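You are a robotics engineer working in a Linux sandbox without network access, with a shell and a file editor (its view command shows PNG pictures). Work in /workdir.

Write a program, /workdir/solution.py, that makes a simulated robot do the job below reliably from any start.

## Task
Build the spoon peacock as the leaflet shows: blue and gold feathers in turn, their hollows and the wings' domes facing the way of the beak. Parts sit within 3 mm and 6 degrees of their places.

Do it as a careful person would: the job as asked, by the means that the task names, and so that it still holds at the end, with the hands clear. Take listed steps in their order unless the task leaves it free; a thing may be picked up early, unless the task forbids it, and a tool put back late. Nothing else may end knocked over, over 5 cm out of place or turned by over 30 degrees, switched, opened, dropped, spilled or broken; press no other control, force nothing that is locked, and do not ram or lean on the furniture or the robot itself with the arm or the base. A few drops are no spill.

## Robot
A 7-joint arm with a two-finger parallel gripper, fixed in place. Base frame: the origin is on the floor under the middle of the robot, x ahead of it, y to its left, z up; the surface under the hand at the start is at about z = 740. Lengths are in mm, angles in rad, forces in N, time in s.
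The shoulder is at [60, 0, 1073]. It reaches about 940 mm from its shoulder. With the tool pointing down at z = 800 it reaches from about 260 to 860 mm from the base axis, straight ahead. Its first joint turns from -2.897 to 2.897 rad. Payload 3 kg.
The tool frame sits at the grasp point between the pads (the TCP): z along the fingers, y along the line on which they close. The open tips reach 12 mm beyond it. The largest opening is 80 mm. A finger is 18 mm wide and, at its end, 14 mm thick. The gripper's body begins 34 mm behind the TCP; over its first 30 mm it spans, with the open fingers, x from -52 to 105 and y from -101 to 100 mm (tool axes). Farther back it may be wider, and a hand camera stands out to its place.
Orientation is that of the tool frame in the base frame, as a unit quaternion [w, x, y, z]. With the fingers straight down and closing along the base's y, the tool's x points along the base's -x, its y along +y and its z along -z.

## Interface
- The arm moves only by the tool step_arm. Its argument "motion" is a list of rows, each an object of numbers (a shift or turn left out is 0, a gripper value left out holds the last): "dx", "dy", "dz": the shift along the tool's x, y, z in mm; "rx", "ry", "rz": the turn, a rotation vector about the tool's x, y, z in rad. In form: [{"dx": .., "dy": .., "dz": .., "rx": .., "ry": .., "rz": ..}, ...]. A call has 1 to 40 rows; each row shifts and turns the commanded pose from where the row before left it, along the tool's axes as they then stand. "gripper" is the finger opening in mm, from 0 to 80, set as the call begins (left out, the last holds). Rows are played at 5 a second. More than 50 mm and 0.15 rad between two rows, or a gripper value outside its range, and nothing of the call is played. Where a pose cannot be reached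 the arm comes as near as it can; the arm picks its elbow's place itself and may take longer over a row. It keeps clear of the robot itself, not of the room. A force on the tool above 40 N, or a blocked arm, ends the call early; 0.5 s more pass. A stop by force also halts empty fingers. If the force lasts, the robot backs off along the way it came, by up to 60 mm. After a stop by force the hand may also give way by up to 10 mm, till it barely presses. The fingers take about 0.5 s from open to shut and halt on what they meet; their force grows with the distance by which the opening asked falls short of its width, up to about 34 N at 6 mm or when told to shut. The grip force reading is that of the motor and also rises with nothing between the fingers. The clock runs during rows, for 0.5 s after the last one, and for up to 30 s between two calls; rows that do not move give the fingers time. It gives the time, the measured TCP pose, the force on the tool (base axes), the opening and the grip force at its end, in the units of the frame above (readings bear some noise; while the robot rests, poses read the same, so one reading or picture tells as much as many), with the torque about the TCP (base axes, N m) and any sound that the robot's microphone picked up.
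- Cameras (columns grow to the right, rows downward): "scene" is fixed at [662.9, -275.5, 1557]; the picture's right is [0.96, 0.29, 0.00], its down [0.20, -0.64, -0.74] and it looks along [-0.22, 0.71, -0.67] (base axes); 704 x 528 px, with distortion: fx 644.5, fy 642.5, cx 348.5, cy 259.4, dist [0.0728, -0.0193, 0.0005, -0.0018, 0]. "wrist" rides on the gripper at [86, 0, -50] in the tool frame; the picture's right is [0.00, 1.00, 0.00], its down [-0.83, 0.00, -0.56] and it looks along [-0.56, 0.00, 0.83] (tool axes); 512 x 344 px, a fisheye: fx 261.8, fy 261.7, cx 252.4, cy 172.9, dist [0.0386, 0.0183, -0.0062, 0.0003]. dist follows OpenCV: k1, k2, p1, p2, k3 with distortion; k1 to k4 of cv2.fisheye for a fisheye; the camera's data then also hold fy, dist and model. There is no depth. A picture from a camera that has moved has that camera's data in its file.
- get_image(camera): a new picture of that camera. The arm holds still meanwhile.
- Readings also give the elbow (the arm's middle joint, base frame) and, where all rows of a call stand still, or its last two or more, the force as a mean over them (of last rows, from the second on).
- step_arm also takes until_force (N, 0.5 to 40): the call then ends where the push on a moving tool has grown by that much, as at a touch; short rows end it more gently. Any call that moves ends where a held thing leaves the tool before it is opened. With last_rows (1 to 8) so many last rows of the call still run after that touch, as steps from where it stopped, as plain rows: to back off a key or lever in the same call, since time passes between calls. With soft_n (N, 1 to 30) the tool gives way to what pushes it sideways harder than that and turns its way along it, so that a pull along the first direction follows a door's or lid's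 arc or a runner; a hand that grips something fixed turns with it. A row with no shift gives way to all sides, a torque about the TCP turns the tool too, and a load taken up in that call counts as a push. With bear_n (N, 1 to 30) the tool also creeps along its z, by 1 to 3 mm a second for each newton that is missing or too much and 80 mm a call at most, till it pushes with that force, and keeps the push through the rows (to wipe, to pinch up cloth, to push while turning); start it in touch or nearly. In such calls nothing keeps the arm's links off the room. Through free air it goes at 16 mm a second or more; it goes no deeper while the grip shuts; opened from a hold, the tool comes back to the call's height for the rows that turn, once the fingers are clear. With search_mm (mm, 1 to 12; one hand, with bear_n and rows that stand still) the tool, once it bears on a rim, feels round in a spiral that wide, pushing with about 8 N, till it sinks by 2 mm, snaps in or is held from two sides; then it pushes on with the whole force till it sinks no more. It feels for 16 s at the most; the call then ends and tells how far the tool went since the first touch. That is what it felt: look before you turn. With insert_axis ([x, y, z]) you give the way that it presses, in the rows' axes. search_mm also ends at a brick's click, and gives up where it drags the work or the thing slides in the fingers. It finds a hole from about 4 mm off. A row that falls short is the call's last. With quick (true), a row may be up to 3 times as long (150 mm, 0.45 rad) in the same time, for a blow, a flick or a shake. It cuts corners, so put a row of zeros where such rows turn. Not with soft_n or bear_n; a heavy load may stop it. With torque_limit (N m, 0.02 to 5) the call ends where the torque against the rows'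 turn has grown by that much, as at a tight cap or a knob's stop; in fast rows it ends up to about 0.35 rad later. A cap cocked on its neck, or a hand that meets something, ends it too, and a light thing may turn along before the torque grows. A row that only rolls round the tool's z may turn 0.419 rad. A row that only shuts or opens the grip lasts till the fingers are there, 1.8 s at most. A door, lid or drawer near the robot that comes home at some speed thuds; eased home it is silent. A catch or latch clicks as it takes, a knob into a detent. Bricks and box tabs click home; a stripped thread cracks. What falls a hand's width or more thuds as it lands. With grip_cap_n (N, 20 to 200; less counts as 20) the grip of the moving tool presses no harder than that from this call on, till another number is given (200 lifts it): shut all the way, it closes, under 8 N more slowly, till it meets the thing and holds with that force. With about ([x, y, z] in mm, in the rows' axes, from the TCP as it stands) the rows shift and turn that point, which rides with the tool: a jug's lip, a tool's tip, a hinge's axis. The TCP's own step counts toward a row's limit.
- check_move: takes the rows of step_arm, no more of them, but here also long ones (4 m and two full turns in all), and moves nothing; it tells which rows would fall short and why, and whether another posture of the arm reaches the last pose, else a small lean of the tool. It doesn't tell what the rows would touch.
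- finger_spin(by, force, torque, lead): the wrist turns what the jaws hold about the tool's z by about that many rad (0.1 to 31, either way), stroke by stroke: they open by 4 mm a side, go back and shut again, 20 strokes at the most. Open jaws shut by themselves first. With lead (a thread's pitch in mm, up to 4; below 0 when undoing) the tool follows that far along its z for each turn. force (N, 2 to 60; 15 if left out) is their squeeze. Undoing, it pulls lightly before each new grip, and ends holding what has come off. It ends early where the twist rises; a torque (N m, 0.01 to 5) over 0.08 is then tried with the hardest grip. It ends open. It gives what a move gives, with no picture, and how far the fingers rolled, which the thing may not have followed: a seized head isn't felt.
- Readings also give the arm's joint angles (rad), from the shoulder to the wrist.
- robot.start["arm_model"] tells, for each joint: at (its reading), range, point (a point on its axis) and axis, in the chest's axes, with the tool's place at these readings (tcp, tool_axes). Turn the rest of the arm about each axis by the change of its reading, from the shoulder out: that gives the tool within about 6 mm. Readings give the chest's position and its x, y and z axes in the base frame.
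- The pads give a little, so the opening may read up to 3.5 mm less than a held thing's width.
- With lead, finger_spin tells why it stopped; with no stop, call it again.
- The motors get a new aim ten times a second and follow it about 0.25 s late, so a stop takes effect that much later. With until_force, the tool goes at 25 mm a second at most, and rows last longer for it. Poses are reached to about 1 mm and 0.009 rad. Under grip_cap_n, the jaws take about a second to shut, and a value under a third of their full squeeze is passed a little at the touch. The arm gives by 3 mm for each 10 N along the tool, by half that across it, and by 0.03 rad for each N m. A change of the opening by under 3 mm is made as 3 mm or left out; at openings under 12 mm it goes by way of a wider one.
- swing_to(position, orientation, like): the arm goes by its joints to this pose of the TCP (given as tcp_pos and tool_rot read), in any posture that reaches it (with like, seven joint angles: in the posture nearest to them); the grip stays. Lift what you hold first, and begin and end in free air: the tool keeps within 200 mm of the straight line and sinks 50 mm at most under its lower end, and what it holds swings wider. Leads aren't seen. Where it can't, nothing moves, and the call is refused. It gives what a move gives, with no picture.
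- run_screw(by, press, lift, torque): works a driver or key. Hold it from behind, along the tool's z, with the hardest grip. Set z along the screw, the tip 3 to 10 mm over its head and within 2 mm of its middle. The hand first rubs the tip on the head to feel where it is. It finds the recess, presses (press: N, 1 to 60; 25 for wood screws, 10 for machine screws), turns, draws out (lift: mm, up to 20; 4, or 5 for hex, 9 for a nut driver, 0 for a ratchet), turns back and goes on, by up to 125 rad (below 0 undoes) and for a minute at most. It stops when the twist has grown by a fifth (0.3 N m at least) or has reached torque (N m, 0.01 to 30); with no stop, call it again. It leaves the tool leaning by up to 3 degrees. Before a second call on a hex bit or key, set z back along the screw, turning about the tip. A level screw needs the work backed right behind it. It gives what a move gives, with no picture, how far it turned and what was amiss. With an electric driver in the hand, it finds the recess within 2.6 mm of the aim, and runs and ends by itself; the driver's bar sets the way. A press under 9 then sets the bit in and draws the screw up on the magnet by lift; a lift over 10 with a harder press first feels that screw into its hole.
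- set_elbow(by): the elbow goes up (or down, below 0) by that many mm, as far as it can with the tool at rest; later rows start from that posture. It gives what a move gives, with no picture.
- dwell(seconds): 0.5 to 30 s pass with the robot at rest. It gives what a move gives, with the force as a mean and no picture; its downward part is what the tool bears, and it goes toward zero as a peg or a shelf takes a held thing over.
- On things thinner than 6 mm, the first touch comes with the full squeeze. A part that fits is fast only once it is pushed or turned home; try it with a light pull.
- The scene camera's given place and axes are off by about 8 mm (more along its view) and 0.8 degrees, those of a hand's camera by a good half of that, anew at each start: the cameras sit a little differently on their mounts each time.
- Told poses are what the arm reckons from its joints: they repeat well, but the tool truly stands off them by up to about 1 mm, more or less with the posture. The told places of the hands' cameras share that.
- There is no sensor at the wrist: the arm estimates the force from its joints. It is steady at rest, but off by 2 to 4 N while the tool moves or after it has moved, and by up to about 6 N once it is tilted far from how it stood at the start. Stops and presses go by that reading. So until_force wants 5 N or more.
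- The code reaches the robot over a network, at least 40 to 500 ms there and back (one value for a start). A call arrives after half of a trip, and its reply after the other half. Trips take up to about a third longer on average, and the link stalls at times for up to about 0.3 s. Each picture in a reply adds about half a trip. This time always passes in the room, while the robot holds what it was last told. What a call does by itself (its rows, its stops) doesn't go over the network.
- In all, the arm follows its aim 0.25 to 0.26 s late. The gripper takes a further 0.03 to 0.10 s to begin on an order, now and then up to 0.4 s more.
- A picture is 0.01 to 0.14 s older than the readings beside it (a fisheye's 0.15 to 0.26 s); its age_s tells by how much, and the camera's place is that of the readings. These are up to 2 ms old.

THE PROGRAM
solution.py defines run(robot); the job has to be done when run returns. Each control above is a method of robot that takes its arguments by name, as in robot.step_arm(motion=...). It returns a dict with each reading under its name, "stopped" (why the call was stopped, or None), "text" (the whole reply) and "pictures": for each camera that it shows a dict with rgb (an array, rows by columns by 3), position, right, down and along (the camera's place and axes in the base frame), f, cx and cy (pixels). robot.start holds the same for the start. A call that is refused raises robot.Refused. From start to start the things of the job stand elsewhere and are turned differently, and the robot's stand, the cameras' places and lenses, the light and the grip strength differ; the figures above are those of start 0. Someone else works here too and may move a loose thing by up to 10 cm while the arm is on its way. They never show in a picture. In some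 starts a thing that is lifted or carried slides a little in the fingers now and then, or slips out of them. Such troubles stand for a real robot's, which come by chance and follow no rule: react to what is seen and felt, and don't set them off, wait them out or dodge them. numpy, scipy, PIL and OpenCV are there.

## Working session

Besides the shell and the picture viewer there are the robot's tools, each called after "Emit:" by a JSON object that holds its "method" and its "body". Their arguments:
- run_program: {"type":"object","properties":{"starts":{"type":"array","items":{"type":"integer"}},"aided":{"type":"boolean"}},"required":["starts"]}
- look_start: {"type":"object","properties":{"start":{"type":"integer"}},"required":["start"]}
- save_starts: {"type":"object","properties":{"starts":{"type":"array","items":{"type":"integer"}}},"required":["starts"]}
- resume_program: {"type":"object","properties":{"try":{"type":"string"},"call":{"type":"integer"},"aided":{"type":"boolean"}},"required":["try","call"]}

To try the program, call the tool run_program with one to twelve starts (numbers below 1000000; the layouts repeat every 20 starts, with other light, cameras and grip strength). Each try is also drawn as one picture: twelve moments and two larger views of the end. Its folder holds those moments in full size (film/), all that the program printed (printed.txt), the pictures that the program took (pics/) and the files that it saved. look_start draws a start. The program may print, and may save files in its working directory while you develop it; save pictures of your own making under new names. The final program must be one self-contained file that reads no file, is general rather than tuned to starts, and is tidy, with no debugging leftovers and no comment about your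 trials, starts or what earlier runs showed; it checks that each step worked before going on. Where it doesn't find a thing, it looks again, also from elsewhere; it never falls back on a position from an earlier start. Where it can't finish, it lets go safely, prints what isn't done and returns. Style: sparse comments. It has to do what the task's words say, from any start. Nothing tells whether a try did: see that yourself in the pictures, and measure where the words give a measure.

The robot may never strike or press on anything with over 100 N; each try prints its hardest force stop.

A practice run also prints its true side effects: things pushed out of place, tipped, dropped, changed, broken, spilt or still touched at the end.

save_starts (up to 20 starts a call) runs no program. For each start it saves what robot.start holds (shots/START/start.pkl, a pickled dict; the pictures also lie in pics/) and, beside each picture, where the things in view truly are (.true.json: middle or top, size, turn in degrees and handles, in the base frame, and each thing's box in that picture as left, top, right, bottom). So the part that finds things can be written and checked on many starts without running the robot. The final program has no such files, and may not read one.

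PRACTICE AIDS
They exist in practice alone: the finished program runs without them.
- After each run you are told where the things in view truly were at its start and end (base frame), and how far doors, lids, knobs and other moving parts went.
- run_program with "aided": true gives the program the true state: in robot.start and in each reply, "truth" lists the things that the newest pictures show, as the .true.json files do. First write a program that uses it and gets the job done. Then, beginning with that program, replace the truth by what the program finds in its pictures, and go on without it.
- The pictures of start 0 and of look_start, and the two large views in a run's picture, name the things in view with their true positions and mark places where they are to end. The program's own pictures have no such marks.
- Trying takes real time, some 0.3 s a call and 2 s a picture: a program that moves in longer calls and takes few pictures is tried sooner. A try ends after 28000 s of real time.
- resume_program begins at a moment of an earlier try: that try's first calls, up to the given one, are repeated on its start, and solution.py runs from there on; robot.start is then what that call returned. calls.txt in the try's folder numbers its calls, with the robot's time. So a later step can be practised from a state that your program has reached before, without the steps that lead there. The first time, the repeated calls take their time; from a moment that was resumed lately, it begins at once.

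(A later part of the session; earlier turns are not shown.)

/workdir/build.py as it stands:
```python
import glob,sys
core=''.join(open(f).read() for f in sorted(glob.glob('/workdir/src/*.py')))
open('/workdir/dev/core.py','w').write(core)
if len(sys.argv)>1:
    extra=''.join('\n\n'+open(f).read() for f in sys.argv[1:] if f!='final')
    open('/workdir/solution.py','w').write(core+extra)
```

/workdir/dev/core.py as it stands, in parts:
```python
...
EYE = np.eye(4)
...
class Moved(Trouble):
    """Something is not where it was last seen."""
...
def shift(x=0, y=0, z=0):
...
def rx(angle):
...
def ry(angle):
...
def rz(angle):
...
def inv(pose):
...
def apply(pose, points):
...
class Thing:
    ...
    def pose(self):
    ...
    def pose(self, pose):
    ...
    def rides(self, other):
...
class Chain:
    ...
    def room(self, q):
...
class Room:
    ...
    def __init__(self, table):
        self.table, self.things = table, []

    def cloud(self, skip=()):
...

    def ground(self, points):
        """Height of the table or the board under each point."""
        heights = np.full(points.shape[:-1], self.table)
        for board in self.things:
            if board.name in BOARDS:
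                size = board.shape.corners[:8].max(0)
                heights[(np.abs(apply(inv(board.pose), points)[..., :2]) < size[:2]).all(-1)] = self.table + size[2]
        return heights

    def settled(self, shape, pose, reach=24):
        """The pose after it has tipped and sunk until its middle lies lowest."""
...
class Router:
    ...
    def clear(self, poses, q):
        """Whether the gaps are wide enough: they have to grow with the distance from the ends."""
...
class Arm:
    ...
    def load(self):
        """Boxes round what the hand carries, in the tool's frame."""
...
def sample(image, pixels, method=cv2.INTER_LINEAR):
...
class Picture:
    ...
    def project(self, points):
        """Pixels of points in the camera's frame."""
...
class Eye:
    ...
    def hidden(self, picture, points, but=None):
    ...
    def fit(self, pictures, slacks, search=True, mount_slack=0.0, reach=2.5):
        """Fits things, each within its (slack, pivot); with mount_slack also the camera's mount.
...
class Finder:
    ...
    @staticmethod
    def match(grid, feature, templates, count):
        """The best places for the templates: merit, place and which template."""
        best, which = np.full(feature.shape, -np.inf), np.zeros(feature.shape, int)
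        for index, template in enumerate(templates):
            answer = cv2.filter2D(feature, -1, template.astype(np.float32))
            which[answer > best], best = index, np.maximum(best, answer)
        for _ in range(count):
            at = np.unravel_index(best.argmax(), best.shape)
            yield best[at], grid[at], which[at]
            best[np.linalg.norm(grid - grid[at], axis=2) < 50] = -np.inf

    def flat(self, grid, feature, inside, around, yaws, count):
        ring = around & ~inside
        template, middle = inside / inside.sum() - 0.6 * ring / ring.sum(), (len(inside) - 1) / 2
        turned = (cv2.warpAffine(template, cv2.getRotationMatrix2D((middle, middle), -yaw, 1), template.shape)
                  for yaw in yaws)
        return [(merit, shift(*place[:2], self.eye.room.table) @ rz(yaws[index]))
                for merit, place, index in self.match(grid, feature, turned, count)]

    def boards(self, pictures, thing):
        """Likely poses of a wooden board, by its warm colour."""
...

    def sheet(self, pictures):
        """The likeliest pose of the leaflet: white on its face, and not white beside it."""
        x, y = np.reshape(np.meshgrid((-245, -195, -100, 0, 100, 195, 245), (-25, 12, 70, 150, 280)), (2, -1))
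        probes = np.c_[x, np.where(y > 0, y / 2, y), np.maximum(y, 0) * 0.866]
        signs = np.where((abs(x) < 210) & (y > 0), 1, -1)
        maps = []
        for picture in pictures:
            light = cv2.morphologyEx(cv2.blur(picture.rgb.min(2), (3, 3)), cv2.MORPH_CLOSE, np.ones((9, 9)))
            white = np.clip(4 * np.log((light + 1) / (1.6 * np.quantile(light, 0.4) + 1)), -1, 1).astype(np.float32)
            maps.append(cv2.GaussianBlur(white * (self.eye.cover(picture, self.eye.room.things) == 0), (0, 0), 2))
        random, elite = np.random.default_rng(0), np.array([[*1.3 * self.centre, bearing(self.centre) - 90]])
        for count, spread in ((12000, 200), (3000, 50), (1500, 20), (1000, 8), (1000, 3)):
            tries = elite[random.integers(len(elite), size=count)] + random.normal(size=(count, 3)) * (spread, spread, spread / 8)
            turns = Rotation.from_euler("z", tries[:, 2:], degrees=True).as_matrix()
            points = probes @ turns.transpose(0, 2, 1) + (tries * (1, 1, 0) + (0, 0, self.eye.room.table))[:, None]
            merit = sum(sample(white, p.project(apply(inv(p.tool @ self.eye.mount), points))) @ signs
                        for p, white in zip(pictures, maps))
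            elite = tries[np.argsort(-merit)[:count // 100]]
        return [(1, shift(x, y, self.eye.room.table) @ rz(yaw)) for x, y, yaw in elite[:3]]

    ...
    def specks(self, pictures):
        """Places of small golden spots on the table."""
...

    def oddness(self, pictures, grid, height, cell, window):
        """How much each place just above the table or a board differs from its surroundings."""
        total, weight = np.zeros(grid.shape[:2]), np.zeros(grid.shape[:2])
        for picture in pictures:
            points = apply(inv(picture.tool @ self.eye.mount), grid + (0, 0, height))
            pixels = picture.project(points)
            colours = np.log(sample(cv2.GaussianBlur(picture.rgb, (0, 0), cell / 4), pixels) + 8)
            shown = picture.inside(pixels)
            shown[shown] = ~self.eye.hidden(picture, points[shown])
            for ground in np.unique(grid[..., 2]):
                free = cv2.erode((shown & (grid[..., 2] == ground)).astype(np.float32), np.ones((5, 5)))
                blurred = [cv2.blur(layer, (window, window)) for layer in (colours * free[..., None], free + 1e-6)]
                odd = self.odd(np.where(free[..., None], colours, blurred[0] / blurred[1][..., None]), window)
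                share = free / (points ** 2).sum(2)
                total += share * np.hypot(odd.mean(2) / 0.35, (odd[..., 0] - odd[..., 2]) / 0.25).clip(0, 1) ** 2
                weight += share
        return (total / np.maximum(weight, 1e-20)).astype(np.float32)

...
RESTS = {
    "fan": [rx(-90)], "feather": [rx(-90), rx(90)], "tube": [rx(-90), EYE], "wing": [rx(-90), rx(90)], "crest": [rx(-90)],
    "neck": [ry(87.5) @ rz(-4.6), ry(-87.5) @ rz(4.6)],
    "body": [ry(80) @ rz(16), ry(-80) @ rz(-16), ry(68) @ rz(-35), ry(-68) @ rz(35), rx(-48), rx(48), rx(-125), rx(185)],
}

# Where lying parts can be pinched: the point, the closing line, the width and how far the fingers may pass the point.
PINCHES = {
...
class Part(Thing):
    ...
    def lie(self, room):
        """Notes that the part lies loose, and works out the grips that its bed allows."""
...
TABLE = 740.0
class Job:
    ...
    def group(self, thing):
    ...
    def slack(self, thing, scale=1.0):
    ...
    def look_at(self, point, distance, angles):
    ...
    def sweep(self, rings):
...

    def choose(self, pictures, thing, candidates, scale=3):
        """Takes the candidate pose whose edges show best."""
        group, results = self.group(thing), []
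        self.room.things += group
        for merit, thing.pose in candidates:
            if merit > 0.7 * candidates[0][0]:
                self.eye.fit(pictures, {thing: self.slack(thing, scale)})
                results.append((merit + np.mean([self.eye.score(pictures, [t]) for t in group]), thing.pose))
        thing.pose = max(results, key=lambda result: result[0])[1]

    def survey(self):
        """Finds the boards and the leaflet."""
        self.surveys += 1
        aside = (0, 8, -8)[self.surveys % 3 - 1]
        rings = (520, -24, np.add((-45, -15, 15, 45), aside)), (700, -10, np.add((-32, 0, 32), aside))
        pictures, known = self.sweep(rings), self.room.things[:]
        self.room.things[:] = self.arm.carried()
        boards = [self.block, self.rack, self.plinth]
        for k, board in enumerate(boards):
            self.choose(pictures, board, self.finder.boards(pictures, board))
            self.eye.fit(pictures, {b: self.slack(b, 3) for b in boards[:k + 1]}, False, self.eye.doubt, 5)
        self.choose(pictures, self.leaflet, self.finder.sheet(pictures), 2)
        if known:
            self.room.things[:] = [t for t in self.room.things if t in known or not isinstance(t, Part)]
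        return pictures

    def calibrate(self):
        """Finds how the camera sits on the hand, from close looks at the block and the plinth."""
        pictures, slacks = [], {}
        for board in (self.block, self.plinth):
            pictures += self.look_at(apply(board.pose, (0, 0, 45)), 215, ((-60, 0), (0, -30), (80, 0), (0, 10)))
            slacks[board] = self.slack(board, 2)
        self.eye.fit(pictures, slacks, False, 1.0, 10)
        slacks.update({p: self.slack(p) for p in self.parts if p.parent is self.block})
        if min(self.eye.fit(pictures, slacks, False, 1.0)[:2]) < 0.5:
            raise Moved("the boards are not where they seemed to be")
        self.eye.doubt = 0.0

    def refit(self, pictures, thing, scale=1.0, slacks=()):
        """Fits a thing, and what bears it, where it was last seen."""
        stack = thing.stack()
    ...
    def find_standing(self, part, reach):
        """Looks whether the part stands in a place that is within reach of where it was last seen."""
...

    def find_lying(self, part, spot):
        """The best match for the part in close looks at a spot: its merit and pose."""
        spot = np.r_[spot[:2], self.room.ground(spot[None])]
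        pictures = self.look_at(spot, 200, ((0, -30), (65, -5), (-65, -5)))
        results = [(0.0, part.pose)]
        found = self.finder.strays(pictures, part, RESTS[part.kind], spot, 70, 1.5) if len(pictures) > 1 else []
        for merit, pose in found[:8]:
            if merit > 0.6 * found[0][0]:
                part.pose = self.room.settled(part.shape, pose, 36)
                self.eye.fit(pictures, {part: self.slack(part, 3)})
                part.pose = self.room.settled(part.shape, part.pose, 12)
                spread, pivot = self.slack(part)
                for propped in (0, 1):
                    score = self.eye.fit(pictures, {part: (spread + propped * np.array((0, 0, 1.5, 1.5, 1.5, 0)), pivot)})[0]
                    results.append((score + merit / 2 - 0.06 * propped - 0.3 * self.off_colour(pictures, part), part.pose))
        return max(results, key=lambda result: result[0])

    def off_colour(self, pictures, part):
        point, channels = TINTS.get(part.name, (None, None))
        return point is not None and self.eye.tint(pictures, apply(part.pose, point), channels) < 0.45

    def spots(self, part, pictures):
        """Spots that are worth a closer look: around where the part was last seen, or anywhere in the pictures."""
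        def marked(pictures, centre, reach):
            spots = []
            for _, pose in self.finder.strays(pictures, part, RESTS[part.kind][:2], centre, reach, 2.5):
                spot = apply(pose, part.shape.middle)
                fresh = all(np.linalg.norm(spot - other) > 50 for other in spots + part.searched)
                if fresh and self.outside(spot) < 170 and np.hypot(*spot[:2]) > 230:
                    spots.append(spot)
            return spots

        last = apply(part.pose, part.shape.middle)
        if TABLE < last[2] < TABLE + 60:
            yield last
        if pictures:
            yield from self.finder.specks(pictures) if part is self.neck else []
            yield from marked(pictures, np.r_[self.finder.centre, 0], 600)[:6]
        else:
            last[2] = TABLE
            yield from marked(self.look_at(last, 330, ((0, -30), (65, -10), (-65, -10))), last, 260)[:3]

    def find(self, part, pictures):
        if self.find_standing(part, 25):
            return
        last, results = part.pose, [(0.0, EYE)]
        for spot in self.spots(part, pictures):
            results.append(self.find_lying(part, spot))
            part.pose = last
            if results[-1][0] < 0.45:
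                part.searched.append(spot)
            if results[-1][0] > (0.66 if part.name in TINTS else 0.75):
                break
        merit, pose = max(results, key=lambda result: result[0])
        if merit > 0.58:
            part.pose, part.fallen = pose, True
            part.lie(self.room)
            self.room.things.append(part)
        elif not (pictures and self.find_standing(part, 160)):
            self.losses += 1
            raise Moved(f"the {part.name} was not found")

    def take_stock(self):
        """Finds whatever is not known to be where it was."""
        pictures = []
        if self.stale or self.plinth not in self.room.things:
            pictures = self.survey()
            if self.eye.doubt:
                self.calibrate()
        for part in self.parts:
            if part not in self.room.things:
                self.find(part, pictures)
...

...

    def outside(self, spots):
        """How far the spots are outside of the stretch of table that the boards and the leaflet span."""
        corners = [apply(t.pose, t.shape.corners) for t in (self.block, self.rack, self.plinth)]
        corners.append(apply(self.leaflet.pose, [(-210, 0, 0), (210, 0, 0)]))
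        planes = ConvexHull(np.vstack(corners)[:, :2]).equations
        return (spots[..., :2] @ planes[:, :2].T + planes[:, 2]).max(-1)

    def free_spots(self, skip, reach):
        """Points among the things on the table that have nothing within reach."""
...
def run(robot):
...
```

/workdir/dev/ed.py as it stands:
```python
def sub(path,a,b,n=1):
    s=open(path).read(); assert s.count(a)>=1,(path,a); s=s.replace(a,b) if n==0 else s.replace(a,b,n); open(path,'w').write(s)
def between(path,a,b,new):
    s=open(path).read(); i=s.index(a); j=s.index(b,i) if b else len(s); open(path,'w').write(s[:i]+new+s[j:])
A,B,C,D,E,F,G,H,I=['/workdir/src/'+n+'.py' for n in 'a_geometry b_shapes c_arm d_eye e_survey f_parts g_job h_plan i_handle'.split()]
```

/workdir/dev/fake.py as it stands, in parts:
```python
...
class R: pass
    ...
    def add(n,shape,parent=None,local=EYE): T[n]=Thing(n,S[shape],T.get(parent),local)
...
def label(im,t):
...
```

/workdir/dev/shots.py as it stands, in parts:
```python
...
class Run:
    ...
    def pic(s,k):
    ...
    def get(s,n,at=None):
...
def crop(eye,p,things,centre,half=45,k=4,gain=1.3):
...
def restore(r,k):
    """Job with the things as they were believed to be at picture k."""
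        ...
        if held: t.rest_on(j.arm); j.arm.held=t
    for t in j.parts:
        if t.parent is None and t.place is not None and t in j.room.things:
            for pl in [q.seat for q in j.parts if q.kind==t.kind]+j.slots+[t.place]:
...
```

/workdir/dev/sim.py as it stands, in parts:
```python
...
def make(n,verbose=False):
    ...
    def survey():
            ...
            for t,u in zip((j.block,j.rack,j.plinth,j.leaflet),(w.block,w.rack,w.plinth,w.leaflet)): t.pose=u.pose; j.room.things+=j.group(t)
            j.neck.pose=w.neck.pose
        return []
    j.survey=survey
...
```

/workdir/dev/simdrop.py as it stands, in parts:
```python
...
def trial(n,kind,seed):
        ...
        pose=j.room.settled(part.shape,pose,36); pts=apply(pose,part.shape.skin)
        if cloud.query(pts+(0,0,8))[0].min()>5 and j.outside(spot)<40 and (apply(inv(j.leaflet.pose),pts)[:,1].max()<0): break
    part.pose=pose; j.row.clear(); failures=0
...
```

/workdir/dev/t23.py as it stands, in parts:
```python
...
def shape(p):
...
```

```bash
cd /workdir/dev && cat > refind.py <<'E'
"""Repeats close searches offline on recorded pictures."""
from shots import *
import pickle,sys,time
cases={(c[0],c[1]):c for c in pickle.load(open('lyings.pkl','rb'))}; runs={}
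def redo(run,k):
    c=cases[(run,k)]
    if run not in runs: runs.clear(); runs[run]=Run(run)
    r=runs[run]; j=restore(r,k); ks=[k]+[i for i in (k+1,k+2) if (run,i) not in cases and i<len(r.shots)]; P=[r.pic(i) for i in ks]
    part=[p for p in j.parts if p.name==c[2] and p not in j.room.things][-1]; part.parent=None; part.place=None
    j.look_at=lambda *x:P; t0=time.time(); merit,part.pose=j.find_lying(part,c[3])[:2]
    cen=apply(part.pose,(part.shape.corners.min(0)+part.shape.corners.max(0))/2)
    T=[x for i in ks for x in r.shots[i]['truth'] if part.name in x['name'] and 'block' not in x['name']]; x=min(T,key=lambda x:np.linalg.norm(cen-x['centre'])) if T else dict(centre=[0,0,0],tilt=0)
    return j,part,P,merit,x,f"{run[-2:]}:{k} {part.kind} {c[4]:.2f}->{merit:.2f} off {c[5]:.1f}->{np.linalg.norm(cen-x['centre']):.1f} {(part.pose[:3,:3].T@(x['centre']-cen)).round(1)} tilt {x['tilt']} vs {np.degrees(np.arccos(part.pose[2,2].clip(-1,1))):.0f} up {part.pose[2,:3].round(1)} t{time.time()-t0:.0f}"
if __name__=='__main__':
    ims=[]
    for a in sys.argv[1:]:
        s,k=a.split(':'); j,part,P,merit,x,text=redo((s if '_' in s else '028_start'+s),int(k)); print(text,flush=True)
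        ims+=[label(crop(j.eye,p,[part],np.array(x['centre'],float),85,2,1.5),a) for p in P[:3:2]]
    sheet(ims,4,'../v/a.png')
E
python refind.py 46:123 55:88 55:115 46:222 46:230 56:46 49:306 42:145
```

```text
46:123 feather 1.05->1.05 off 4.4->4.4 [-0.5 -4.3 -0.8] tilt 90 vs 91 up [-0. -1. -0.] t2
55:88 feather 1.00->1.02 off 5.3->1.2 [ 0.8 -0.4  0.8] tilt 90 vs 91 up [-0.1 -1.  -0. ] t1
55:115 feather 0.96->0.96 off 4.6->4.7 [ 0.2 -4.6 -0.6] tilt 109 vs 110 up [-0.1 -0.9 -0.3] t3
46:222 feather 0.91->0.91 off 3.7->3.7 [-0.1 -3.7 -0.1] tilt 93 vs 93 up [-0. -1. -0.] t3
46:230 feather 0.81->0.80 off 4.4->4.3 [-0.2 -4.3 -0.3] tilt 90 vs 90 up [-0. -1.  0.] t2
56:46 feather 0.54->0.56 off 15.8->14.8 [ 0.6  0.3 14.8] tilt 90 vs 89 up [0. 1. 0.] t3
49:306 crest 0.86->0.81 off 4.2->3.2 [-0.   3.2 -0.3] tilt 62 vs 74 up [-0.  -1.   0.3] t1
42:145 tube 0.70->0.71 off 75.4->75.4 [-57.5  47.6 -10.7] tilt 90 vs 0 up [0. 0. 1.] t1
```

View /workdir/v/a.png

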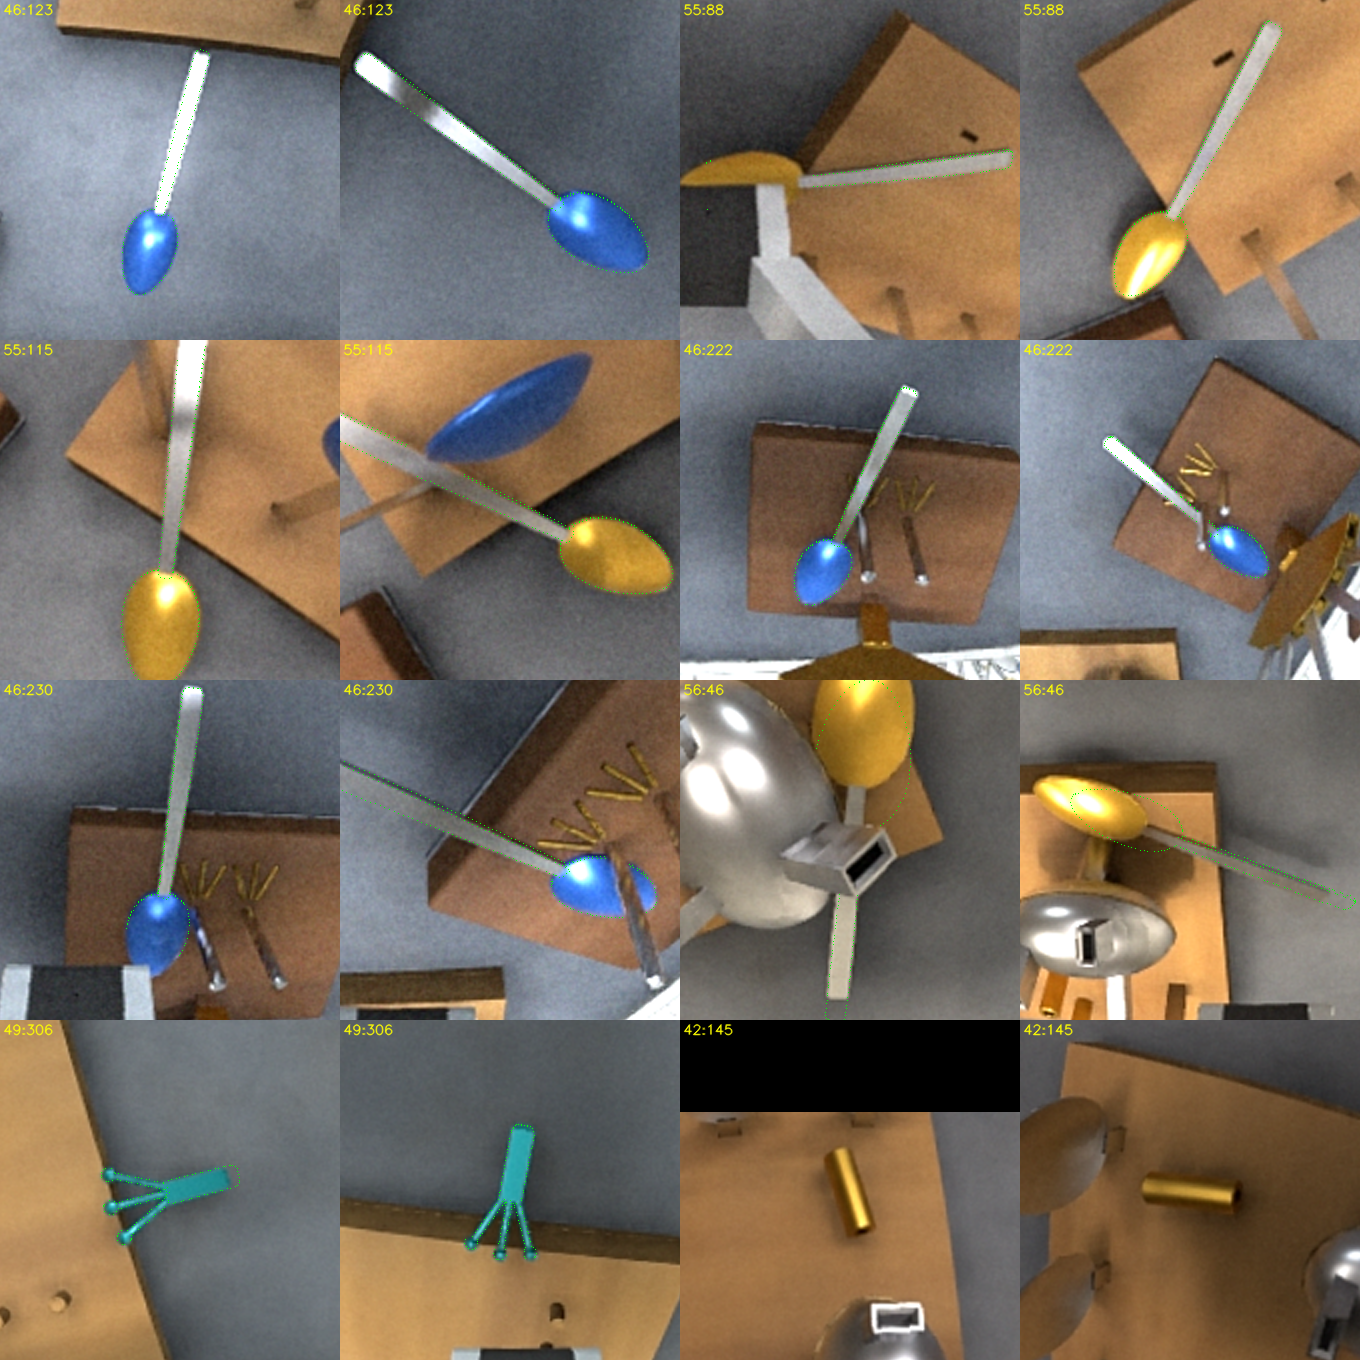

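```bash
cd /workdir
PYTHONPATH=dev python - <<'E'
from ed import *
between(E,"    def oddness(self",None,'''    def oddness(self, picture, grid, cell):
        """For the table and each board: its height, and maps of where it shows and how odd it looks there."""
        points, window = apply(inv(picture.tool @ self.eye.mount), grid), 2 * int(55 / cell) + 1
        pixels = picture.project(points)
        colours = np.log(sample(cv2.GaussianBlur(picture.rgb, (0, 0), cell / 4), pixels) + 8)
        shown = picture.inside(pixels)
        shown[shown] = ~self.eye.hidden(picture, apply(inv(picture.tool @ self.eye.mount), grid[shown] + (0, 0, 1.5)))
        for ground in np.unique(grid[..., 2]):
            free = cv2.erode((shown & (grid[..., 2] == ground)).astype(np.float32), np.ones((5, 5)))
            blurred = [cv2.blur(layer, (window, window)) for layer in (colours * free[..., None], free + 1e-6)]
            odd = self.odd(np.where(free[..., None], colours, blurred[0] / blurred[1][..., None]), window)
            odd = np.hypot(odd.mean(2) / 0.35, (odd[..., 0] - odd[..., 2]) / 0.25).clip(0, 1) ** 2
            yield ground, (np.dstack([free, free * odd]) * 1e5 / (points ** 2).sum(2, keepdims=True)).astype(np.float32)

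    def strays(self, pictures, thing, rests, spot, reach, cell):
        """Likely poses of a small thing that lies within reach of the spot, in one of its resting poses."""
        steps = np.arange(-reach - 90, reach + 90, cell)
        grid = np.dstack(np.meshgrid(spot[0] + steps, spot[1] + steps, [0.0]))
        grid[..., 2] = self.eye.room.ground(grid)
        maps = [((p.tool @ self.eye.mount)[:3, 3], *layer) for p in pictures for layer in self.oddness(p, grid, cell)]
        found, near = [], np.abs(grid - spot)[..., :2].max(2) < reach
        for rest in rests:
            poses, templates = zip(*(self.template(thing.shape, rz(yaw) @ rest, cell) for yaw in range(0, 360, 6)))
            for level in np.unique(grid[near, 2]):
                plane = grid * (1, 1, 0) + (0, 0, level + np.ptp(apply(rest, thing.shape.corners)[:, 2]) / 2)
                total = sum(sample(layer, (eye - grid[0, 0] + (plane - eye) * (eye[2] - ground) / (eye[2] - plane[0, 0, 2]))[..., :2] / cell)
                            for eye, ground, layer in maps)
                allowed = near & (cv2.dilate(np.uint8(grid[..., 2] == level), np.ones((int(30 / cell),) * 2)) > 0)
                found += [(merit, shift(*place) @ poses[index]) for merit, place, index
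                          in self.match(plane, total[..., 1] / (total[..., 0] + 0.01), templates, reach // 25, allowed)]
        return sorted(found, key=lambda item: -item[0])

    @staticmethod
    def template(shape, pose, cell):
        """The pose about its middle, and how it looks from above: a core with a halo."""
        points, half = apply(pose, shape.points), int(85 / cell)
        middle = (points.min(0) + points.max(0)) / 2
        mask = np.zeros((2 * half + 1,) * 2, np.uint8)
        for index in range(len(shape.faces)):
            corners = ((points - middle)[shape.owner == index, :2] / cell + half) * 8
            cv2.fillConvexPoly(mask, cv2.convexHull(corners.astype(np.int32)), 255, cv2.LINE_AA, 3)
        core = cv2.GaussianBlur(mask / 255, (0, 0), 0.7) ** 2
        halo = cv2.GaussianBlur(mask / 255, (0, 0), 9 / cell) * (cv2.dilate(mask, np.ones((5, 5))) == 0)
        return shift(*-middle) @ pose, core / core.sum() - halo / halo.sum()
''')
sub(E,"    def match(grid, feature, templates, count):","    def match(grid, feature, templates, count, allowed=True):")
sub(E,"""        for _ in range(count):
            at = np.unravel_index(best.argmax(), best.shape)
""","""        best = np.where(allowed, best, -np.inf)
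        for _ in range(count):
            at = np.unravel_index(best.argmax(), best.shape)
""")
between(E,"    def flat(self","    def sheet(",'''    def boards(self, pictures, thing, centre, reach):
        """Likely poses of a wooden board within reach of the centre, by its warm colour."""
        def warmth(colours, usual):
            return np.clip((colours @ (1, 0, -1) - np.quantile(usual @ (1, 0, -1), 0.3)) / 0.3 - 0.6, 0, 1)

        width, depth, height = thing.shape.corners[:8].max(0)
        x, y = np.abs(np.meshgrid(*[np.arange(-190, 191, 5)] * 2))
        inside = (x < width) & (y < depth)
        ring = (x < width + 30) & (y < depth + 30) & ~inside
        template, middle = inside / inside.sum() - 0.6 * ring / ring.sum(), (len(inside) - 1) / 2
        turned = (cv2.warpAffine(template, cv2.getRotationMatrix2D((middle, middle), -yaw, 1), template.shape)
                  for yaw in range(0, 180, 3))
        grid, feature = self.plane(pictures, height, 5, warmth)
        found = self.match(grid, feature, turned, 2, np.linalg.norm(grid[..., :2] - centre, axis=2) < reach)
        return [(merit, shift(*place[:2], self.eye.room.table) @ rz(3 * index + angle))
                for merit, place, index in found for angle in range(0, 360, 90 if width - depth < 10 else 180)]

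''')
E
grep -n "survey\|boards(" dev/*.py | grep -v "^dev/core" | grep -v "^dev/exp" | head -20; python dev/lg.py 028_start55 2450 2600 'lying|survey' | cut -c1-140 | head
```

```text
dev/dbg.py:53:    wrap(j,'survey'); wrap(j,'calibrate'); wrap(j,'find',lambda r,t,*x:say('  ',untwist(t.pose),truth(t)))
dev/ed.py:5:A,B,C,D,E,F,G,H,I=['/workdir/src/'+n+'.py' for n in 'a_geometry b_shapes c_arm d_eye e_survey f_parts g_job h_plan i_handle'.split()]
dev/lay.py:5:    return pickle.load(open(glob.glob(f'/workdir/runs/01[45]_start{n}/survey.pkl')[0],'rb'))
dev/lg.py:4:keep=sys.argv[4] if len(sys.argv)>4 else r'TROUBLE|  at |  ! |truth|take |open |grip |NOT F|fit_held|drag|lay |press|survey'
dev/sim.py:34:    def survey():
dev/sim.py:35:        j.surveys+=1; j.sweep(((520,-24,(-45,-15,15,45)),(700,-10,(-32,0,32))))
dev/sim.py:40:    j.survey=survey
dev/simdrop.py:8:    j=make(n); j.survey(); j.plinth.pose,j.neck.pose=cache[n]; j.neck.lie(j.room); j.room.things.append(j.neck); j.stale=False; j.eye.doubt=0; j.order_feathers()
dev/smoke2.py:4:j.look_at=lambda *x:P[-3:]; j.stale=True; j.survey=lambda:P[:7]
dev/survey.py:10:    pickle.dump(dict(start=robot.start,shots=shots),open('survey.pkl','wb'))
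dev/survey2.py:9:        j.survey(); j.calibrate()
dev/survey2.py:15:        pickle.dump(dict(start=robot.start,shots=shots),open('survey.pkl','wb'))
dev/t3.py:10:        cands=F.sheets(P) if name=='leaflet' else F.strays(P,t,[shift(z=4)@ry(87.5)@rz(-4.6)],sp:=F.specks(P),110) if name=='neck' else F.boards(P,t)
dev/t5.py:16:        cands=F.sheets(P) if name=='leaflet' else F.boards(P,t)
2479  lying 398 [491.7 387 760.9] 0.28 [-0.9 -0.3 0.2] truth [110.7 88.4 24.6] off [-5.2 -23 -175.1] tilt 79 vs 76.6
2499  lying 401 [421.5 432 733.2] 0.0 [0 0 1] truth [110.7 88.4 24.6] off [-22.5 60.5 -207.3] tilt 79 vs 0.2
2519  lying 404 [612.6 249.2 733.3] 0.69 [0.9 0.3 0.2] truth [110.7 88.4 24.6] off [0.3 0.2 -0.1] tilt 79 vs 78.4
2575  lying 407 [640.8 314.7 764.2] 0.45 [0.9 0.3 0.2] truth [111.4 86.3 24.6] off [-1 -4.7 12.9] tilt 79 vs 78.4
```

```bash
cd /workdir && PYTHONPATH=dev python - <<'E'
from ed import *
sub(C,"        self.table, self.things = table, []\n","        self.table, self.things, self.stakes = table, [], []\n")
sub(C,"    def ground(self, points):",'''    def outside(self, spots):
        """How far the spots are outside of the stretch of table on which the boards and the leaflet have stood."""
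        planes = ConvexHull(np.array(self.stakes)[:, :2]).equations
        return (spots[..., :2] @ planes[:, :2].T + planes[:, 2]).max(-1)

    def ground(self, points):''')
between(H,"    def outside(self","    def free_spots(","")
sub(H,"self.outside(","self.room.outside(",0)
sub(E,"        found, near = [], np.abs(grid - spot)[..., :2].max(2) < reach\n",
"""        near = (np.abs(grid - spot)[..., :2].max(2) < reach) & (np.hypot(grid[..., 0], grid[..., 1]) > 230)
        found, likely = [], np.clip(1.2 - self.eye.room.outside(grid) / 350, 0.1, 1) if reach > 100 else 1
""")
sub(E,"total[..., 1] / (total[..., 0] + 0.01), templates","likely * total[..., 1] / (total[..., 0] + 0.01), templates")
between(G,"    def choose(self","    def calibrate(",'''    def choose(self, pictures, thing, candidates, scale=3):
        """Takes the candidate pose whose edges show best."""
        results = []
        for merit, thing.pose in candidates:
            if merit > 0.7 * candidates[0][0]:
                self.eye.fit(pictures, {thing: self.slack(thing, scale)})
                results.append((merit + np.mean([self.eye.score(pictures, [t]) for t in self.group(thing)]), thing.pose))
        thing.pose = max(results, key=lambda result: result[0])[1]

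    def survey(self):
        """Finds the boards and the leaflet: anywhere at first, and later near where they were."""
        self.surveys += 1
        aside = (0, 8, -8)[self.surveys % 3 - 1]
        pictures = self.sweep(((520, -24, np.add((-45, -15, 15, 45), aside)), (700, -10, np.add((-32, 0, 32), aside))))
        boards = [self.block, self.rack, self.plinth]
        if self.eye.doubt:
            self.room.things.clear()
            for k, board in enumerate(boards):
                self.room.things += self.group(board)
                self.choose(pictures, board, self.finder.boards(pictures, board, self.finder.centre, 720))
                self.eye.fit(pictures, {b: self.slack(b, 3) for b in boards[:k + 1]}, False, 1.0, 5)
            self.room.things.append(self.leaflet)
            self.choose(pictures, self.leaflet, self.finder.sheet(pictures), 2)
            self.calibrate()
        else:
            for thing in boards + [self.leaflet]:
                self.recover(pictures, thing)
        self.room.stakes += [corner for b in boards for corner in apply(b.pose, b.shape.corners[:8])]
        self.room.stakes += list(apply(self.leaflet.pose, [(-210, 0, 0), (210, 0, 0)]))
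        return pictures

    def recover(self, pictures, thing):
        """Finds a board or the leaflet that may have been moved a little."""
        last, things = thing.pose, self.room.things
        self.room.things = [t for t in things if not t.rides(thing)]
        found = self.finder.sheet(pictures) if thing is self.leaflet else self.finder.boards(pictures, thing, last[:2, 3], 170)
        self.room.things = things
        poses = [pose for _, pose in found if np.linalg.norm((pose - last)[:2, 3]) < 170 and pose[:, 0] @ last[:, 0] > 0.5]
        self.choose(pictures, thing, [(1, pose) for pose in [last] + poses])
        if self.eye.score(pictures, [thing]) < 0.25:
            thing.pose = last
            raise Moved(f"the {thing.name} was not found")

''')
between(G,"    def find_lying(self","    def off_colour(",'''    def find_lying(self, part, spot):
        """The best match for the part in close looks at a spot: its merit and pose."""
        spot = np.r_[spot[:2], self.room.ground(spot[None])]
        pictures = self.look_at(spot, 200, ((0, -30), (65, -5), (-65, -5)))
        results = [(0.0, part.pose)]
        found = self.finder.strays(pictures, part, RESTS[part.kind], spot, 75, 1.5) if len(pictures) > 1 else []
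        for merit, pose in found[:4 + 2 * len(RESTS[part.kind])]:
            if merit > 0.5 * found[0][0]:
                part.pose = self.room.settled(part.shape, pose, 36)
                self.eye.fit(pictures, {part: self.slack(part, 3)})
                part.pose = self.room.settled(part.shape, part.pose, 12)
                spread, pivot = self.slack(part)
                for propped in (0, 1, 3):
                    score = self.eye.fit(pictures, {part: (spread + propped * np.array((0, 0, 1, 1.2, 1.2, 0)), pivot)})[0]
                    points = apply(part.pose, part.shape.corners)
                    gap = (points[:, 2] - self.room.ground(points)).min()
                    doubt = 0.02 * (propped + max(gap - 1, 0) + 2 * max(-gap - 1, 0)) + 0.3 * self.off_colour(pictures, part)
                    results.append((score + merit / 2 - doubt, part.pose))
        return max(results, key=lambda result: result[0])

''')
between(G,"    def spots(self","    def take_stock(",'''    def spots(self, part, pictures):
        """Spots that are worth a closer look: around where the part was last seen, or anywhere in the pictures."""
        def marked(pictures, centre, reach, count):
            for _, pose in self.finder.strays(pictures, part, RESTS[part.kind][:3], centre, reach, 2.5):
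                spot = apply(pose, part.shape.middle)
                if count and all(np.linalg.norm((spot - other)[:2]) > 50 for other in part.searched):
                    count -= 1
                    part.searched.append(spot)
                    yield spot

        last = apply(part.pose, part.shape.middle)
        if TABLE < last[2] < TABLE + 60:
            yield last
        if pictures:
            yield from self.finder.specks(pictures) if part is self.neck else []
            yield from marked(pictures, np.r_[self.finder.centre, 0], 600, 6)
        else:
            last[2] = TABLE
            yield from marked(self.look_at(last, 330, ((0, -30), (65, -10), (-65, -10))), last, 280, 5)

    def find(self, part, pictures):
        if self.find_standing(part, 25):
            return
        last, results, sure = part.pose, [(0.0, EYE)], SURE.get(part.kind, 0.8)
        for spot in self.spots(part, pictures):
            merit, part.pose = self.find_lying(part, spot)
            results.append((merit, part.pose))
            if 0.6 * sure < merit < sure:
                results.append(self.find_lying(part, apply(part.pose, part.shape.middle)))
            part.pose = last
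            if max(merit, results[-1][0]) > sure:
                break
        merit, pose = max(results, key=lambda result: result[0])
        if merit > sure - 0.08 - 0.03 * self.losses:
            part.pose, part.fallen = pose, True
            part.lie(self.room)
            self.room.things.append(part)
        elif not (pictures and self.find_standing(part, 160)):
            self.losses += 1
            raise Moved(f"the {part.name} was not found")

''')
between(G,"    def take_stock(",None,'''    def take_stock(self):
        """Finds whatever is not known to be where it was."""
        pictures = self.survey() if self.stale else []
        for part in self.parts:
            if part not in self.room.things:
                self.find(part, pictures)
                self.losses, part.searched = 0, []
        self.stale = False
''')
sub(F,'''    "fan": [rx(-90)], "feather": [rx(-90), rx(90)], "tube": [rx(-90), EYE], "wing": [rx(-90), rx(90)], "crest": [rx(-90)],''',
'''    "fan": [rx(-90), EYE], "feather": [rx(-90), rx(90)], "tube": [rx(-90), EYE], "wing": [rx(-90), rx(90)], "crest": [rx(-90)],''')
sub(F,'''"body": [ry(80) @ rz(16), ry(-80) @ rz(-16), ry(68)''','''"body": [ry(80) @ rz(16), ry(-80) @ rz(-16), EYE, ry(68)''')
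sub(F,"# Where lying parts can be pinched",'''# The merit from which a match is beyond doubt, where it is not 0.8.
SURE = {"neck": 0.68, "body": 0.64, "fan": 0.7, "tube": 0.88}

# Where lying parts can be pinched''')
sub('/workdir/dev/shots.py',"    for t in j.parts:\n        if t.parent is None and t.place","    j.room.stakes=[c for b in (j.block,j.rack,j.plinth) for c in apply(b.pose,b.shape.corners[:8])]+list(apply(j.leaflet.pose,[(-210,0,0),(210,0,0)]))\n    for t in j.parts:\n        if t.parent is None and t.place")
sub('/workdir/dev/sim.py',"            j.neck.pose=w.neck.pose\n","            j.neck.pose=w.neck.pose; j.calibrate()\n            j.room.stakes=[c for b in (j.block,j.rack,j.plinth) for c in apply(b.pose,b.shape.corners[:8])]+list(apply(j.leaflet.pose,[(-210,0,0),(210,0,0)]))\n")
sub('/workdir/dev/simdrop.py',"j.outside(","j.room.outside(")
E
python build.py; cd dev; python refind.py 46:123 55:88 55:115 46:222 46:230 56:46 49:306 42:145 41:39 52:140 55:404 55:407
```

```text
46:123 feather 1.05->1.08 off 4.4->1.1 [ 0.4 -0.5 -0.8] tilt 90 vs 90 up [-0.  1. -0.] t3
55:88 feather 1.00->1.09 off 5.3->1.1 [ 0.7 -0.6  0.5] tilt 90 vs 89 up [-0. -1.  0.] t4
55:115 feather 0.96->0.98 off 4.6->4.7 [ 0.2 -4.7 -0.6] tilt 109 vs 110 up [-0.1 -0.9 -0.3] t5
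46:222 feather 0.91->0.90 off 3.7->1.6 [-0.  -1.6 -0.1] tilt 93 vs 92 up [ 0.  1. -0.] t5
46:230 feather 0.81->0.88 off 4.4->0.9 [ 0.2 -0.8 -0.3] tilt 90 vs 90 up [-0.  1.  0.] t4
56:46 feather 0.54->0.61 off 15.8->11.2 [ 0.3 -0.3 11.2] tilt 90 vs 90 up [0.1 1.  0. ] t4
49:306 crest 0.86->0.98 off 4.2->0.7 [ 0.2 -0.4 -0.5] tilt 62 vs 62 up [-0.  -0.9  0.5] t1
42:145 tube 0.70->0.75 off 75.4->0.8 [ 0.4 -0.1  0.7] tilt 90 vs 90 up [-0.1 -1.  -0. ] t2
41:39 fan 0.36->0.85 off 46.0->0.4 [-0.3  0.1  0.2] tilt 0 vs 0 up [-0.  0.  1.] t3
52:140 body 0.50->0.53 off 20.3->13.4 [-7.6 10.7 -2.6] tilt 0 vs 175 up [-0.  -0.1 -1. ] t19
55:404 body 0.69->0.71 off 0.4->0.4 [ 0.3  0.2 -0.1] tilt 79 vs 78 up [0.9 0.3 0.2] t11
55:407 body 0.45->0.46 off 13.8->13.9 [-0.9 -4.7 13.1] tilt 79 vs 78 up [0.9 0.3 0.2] t11
```

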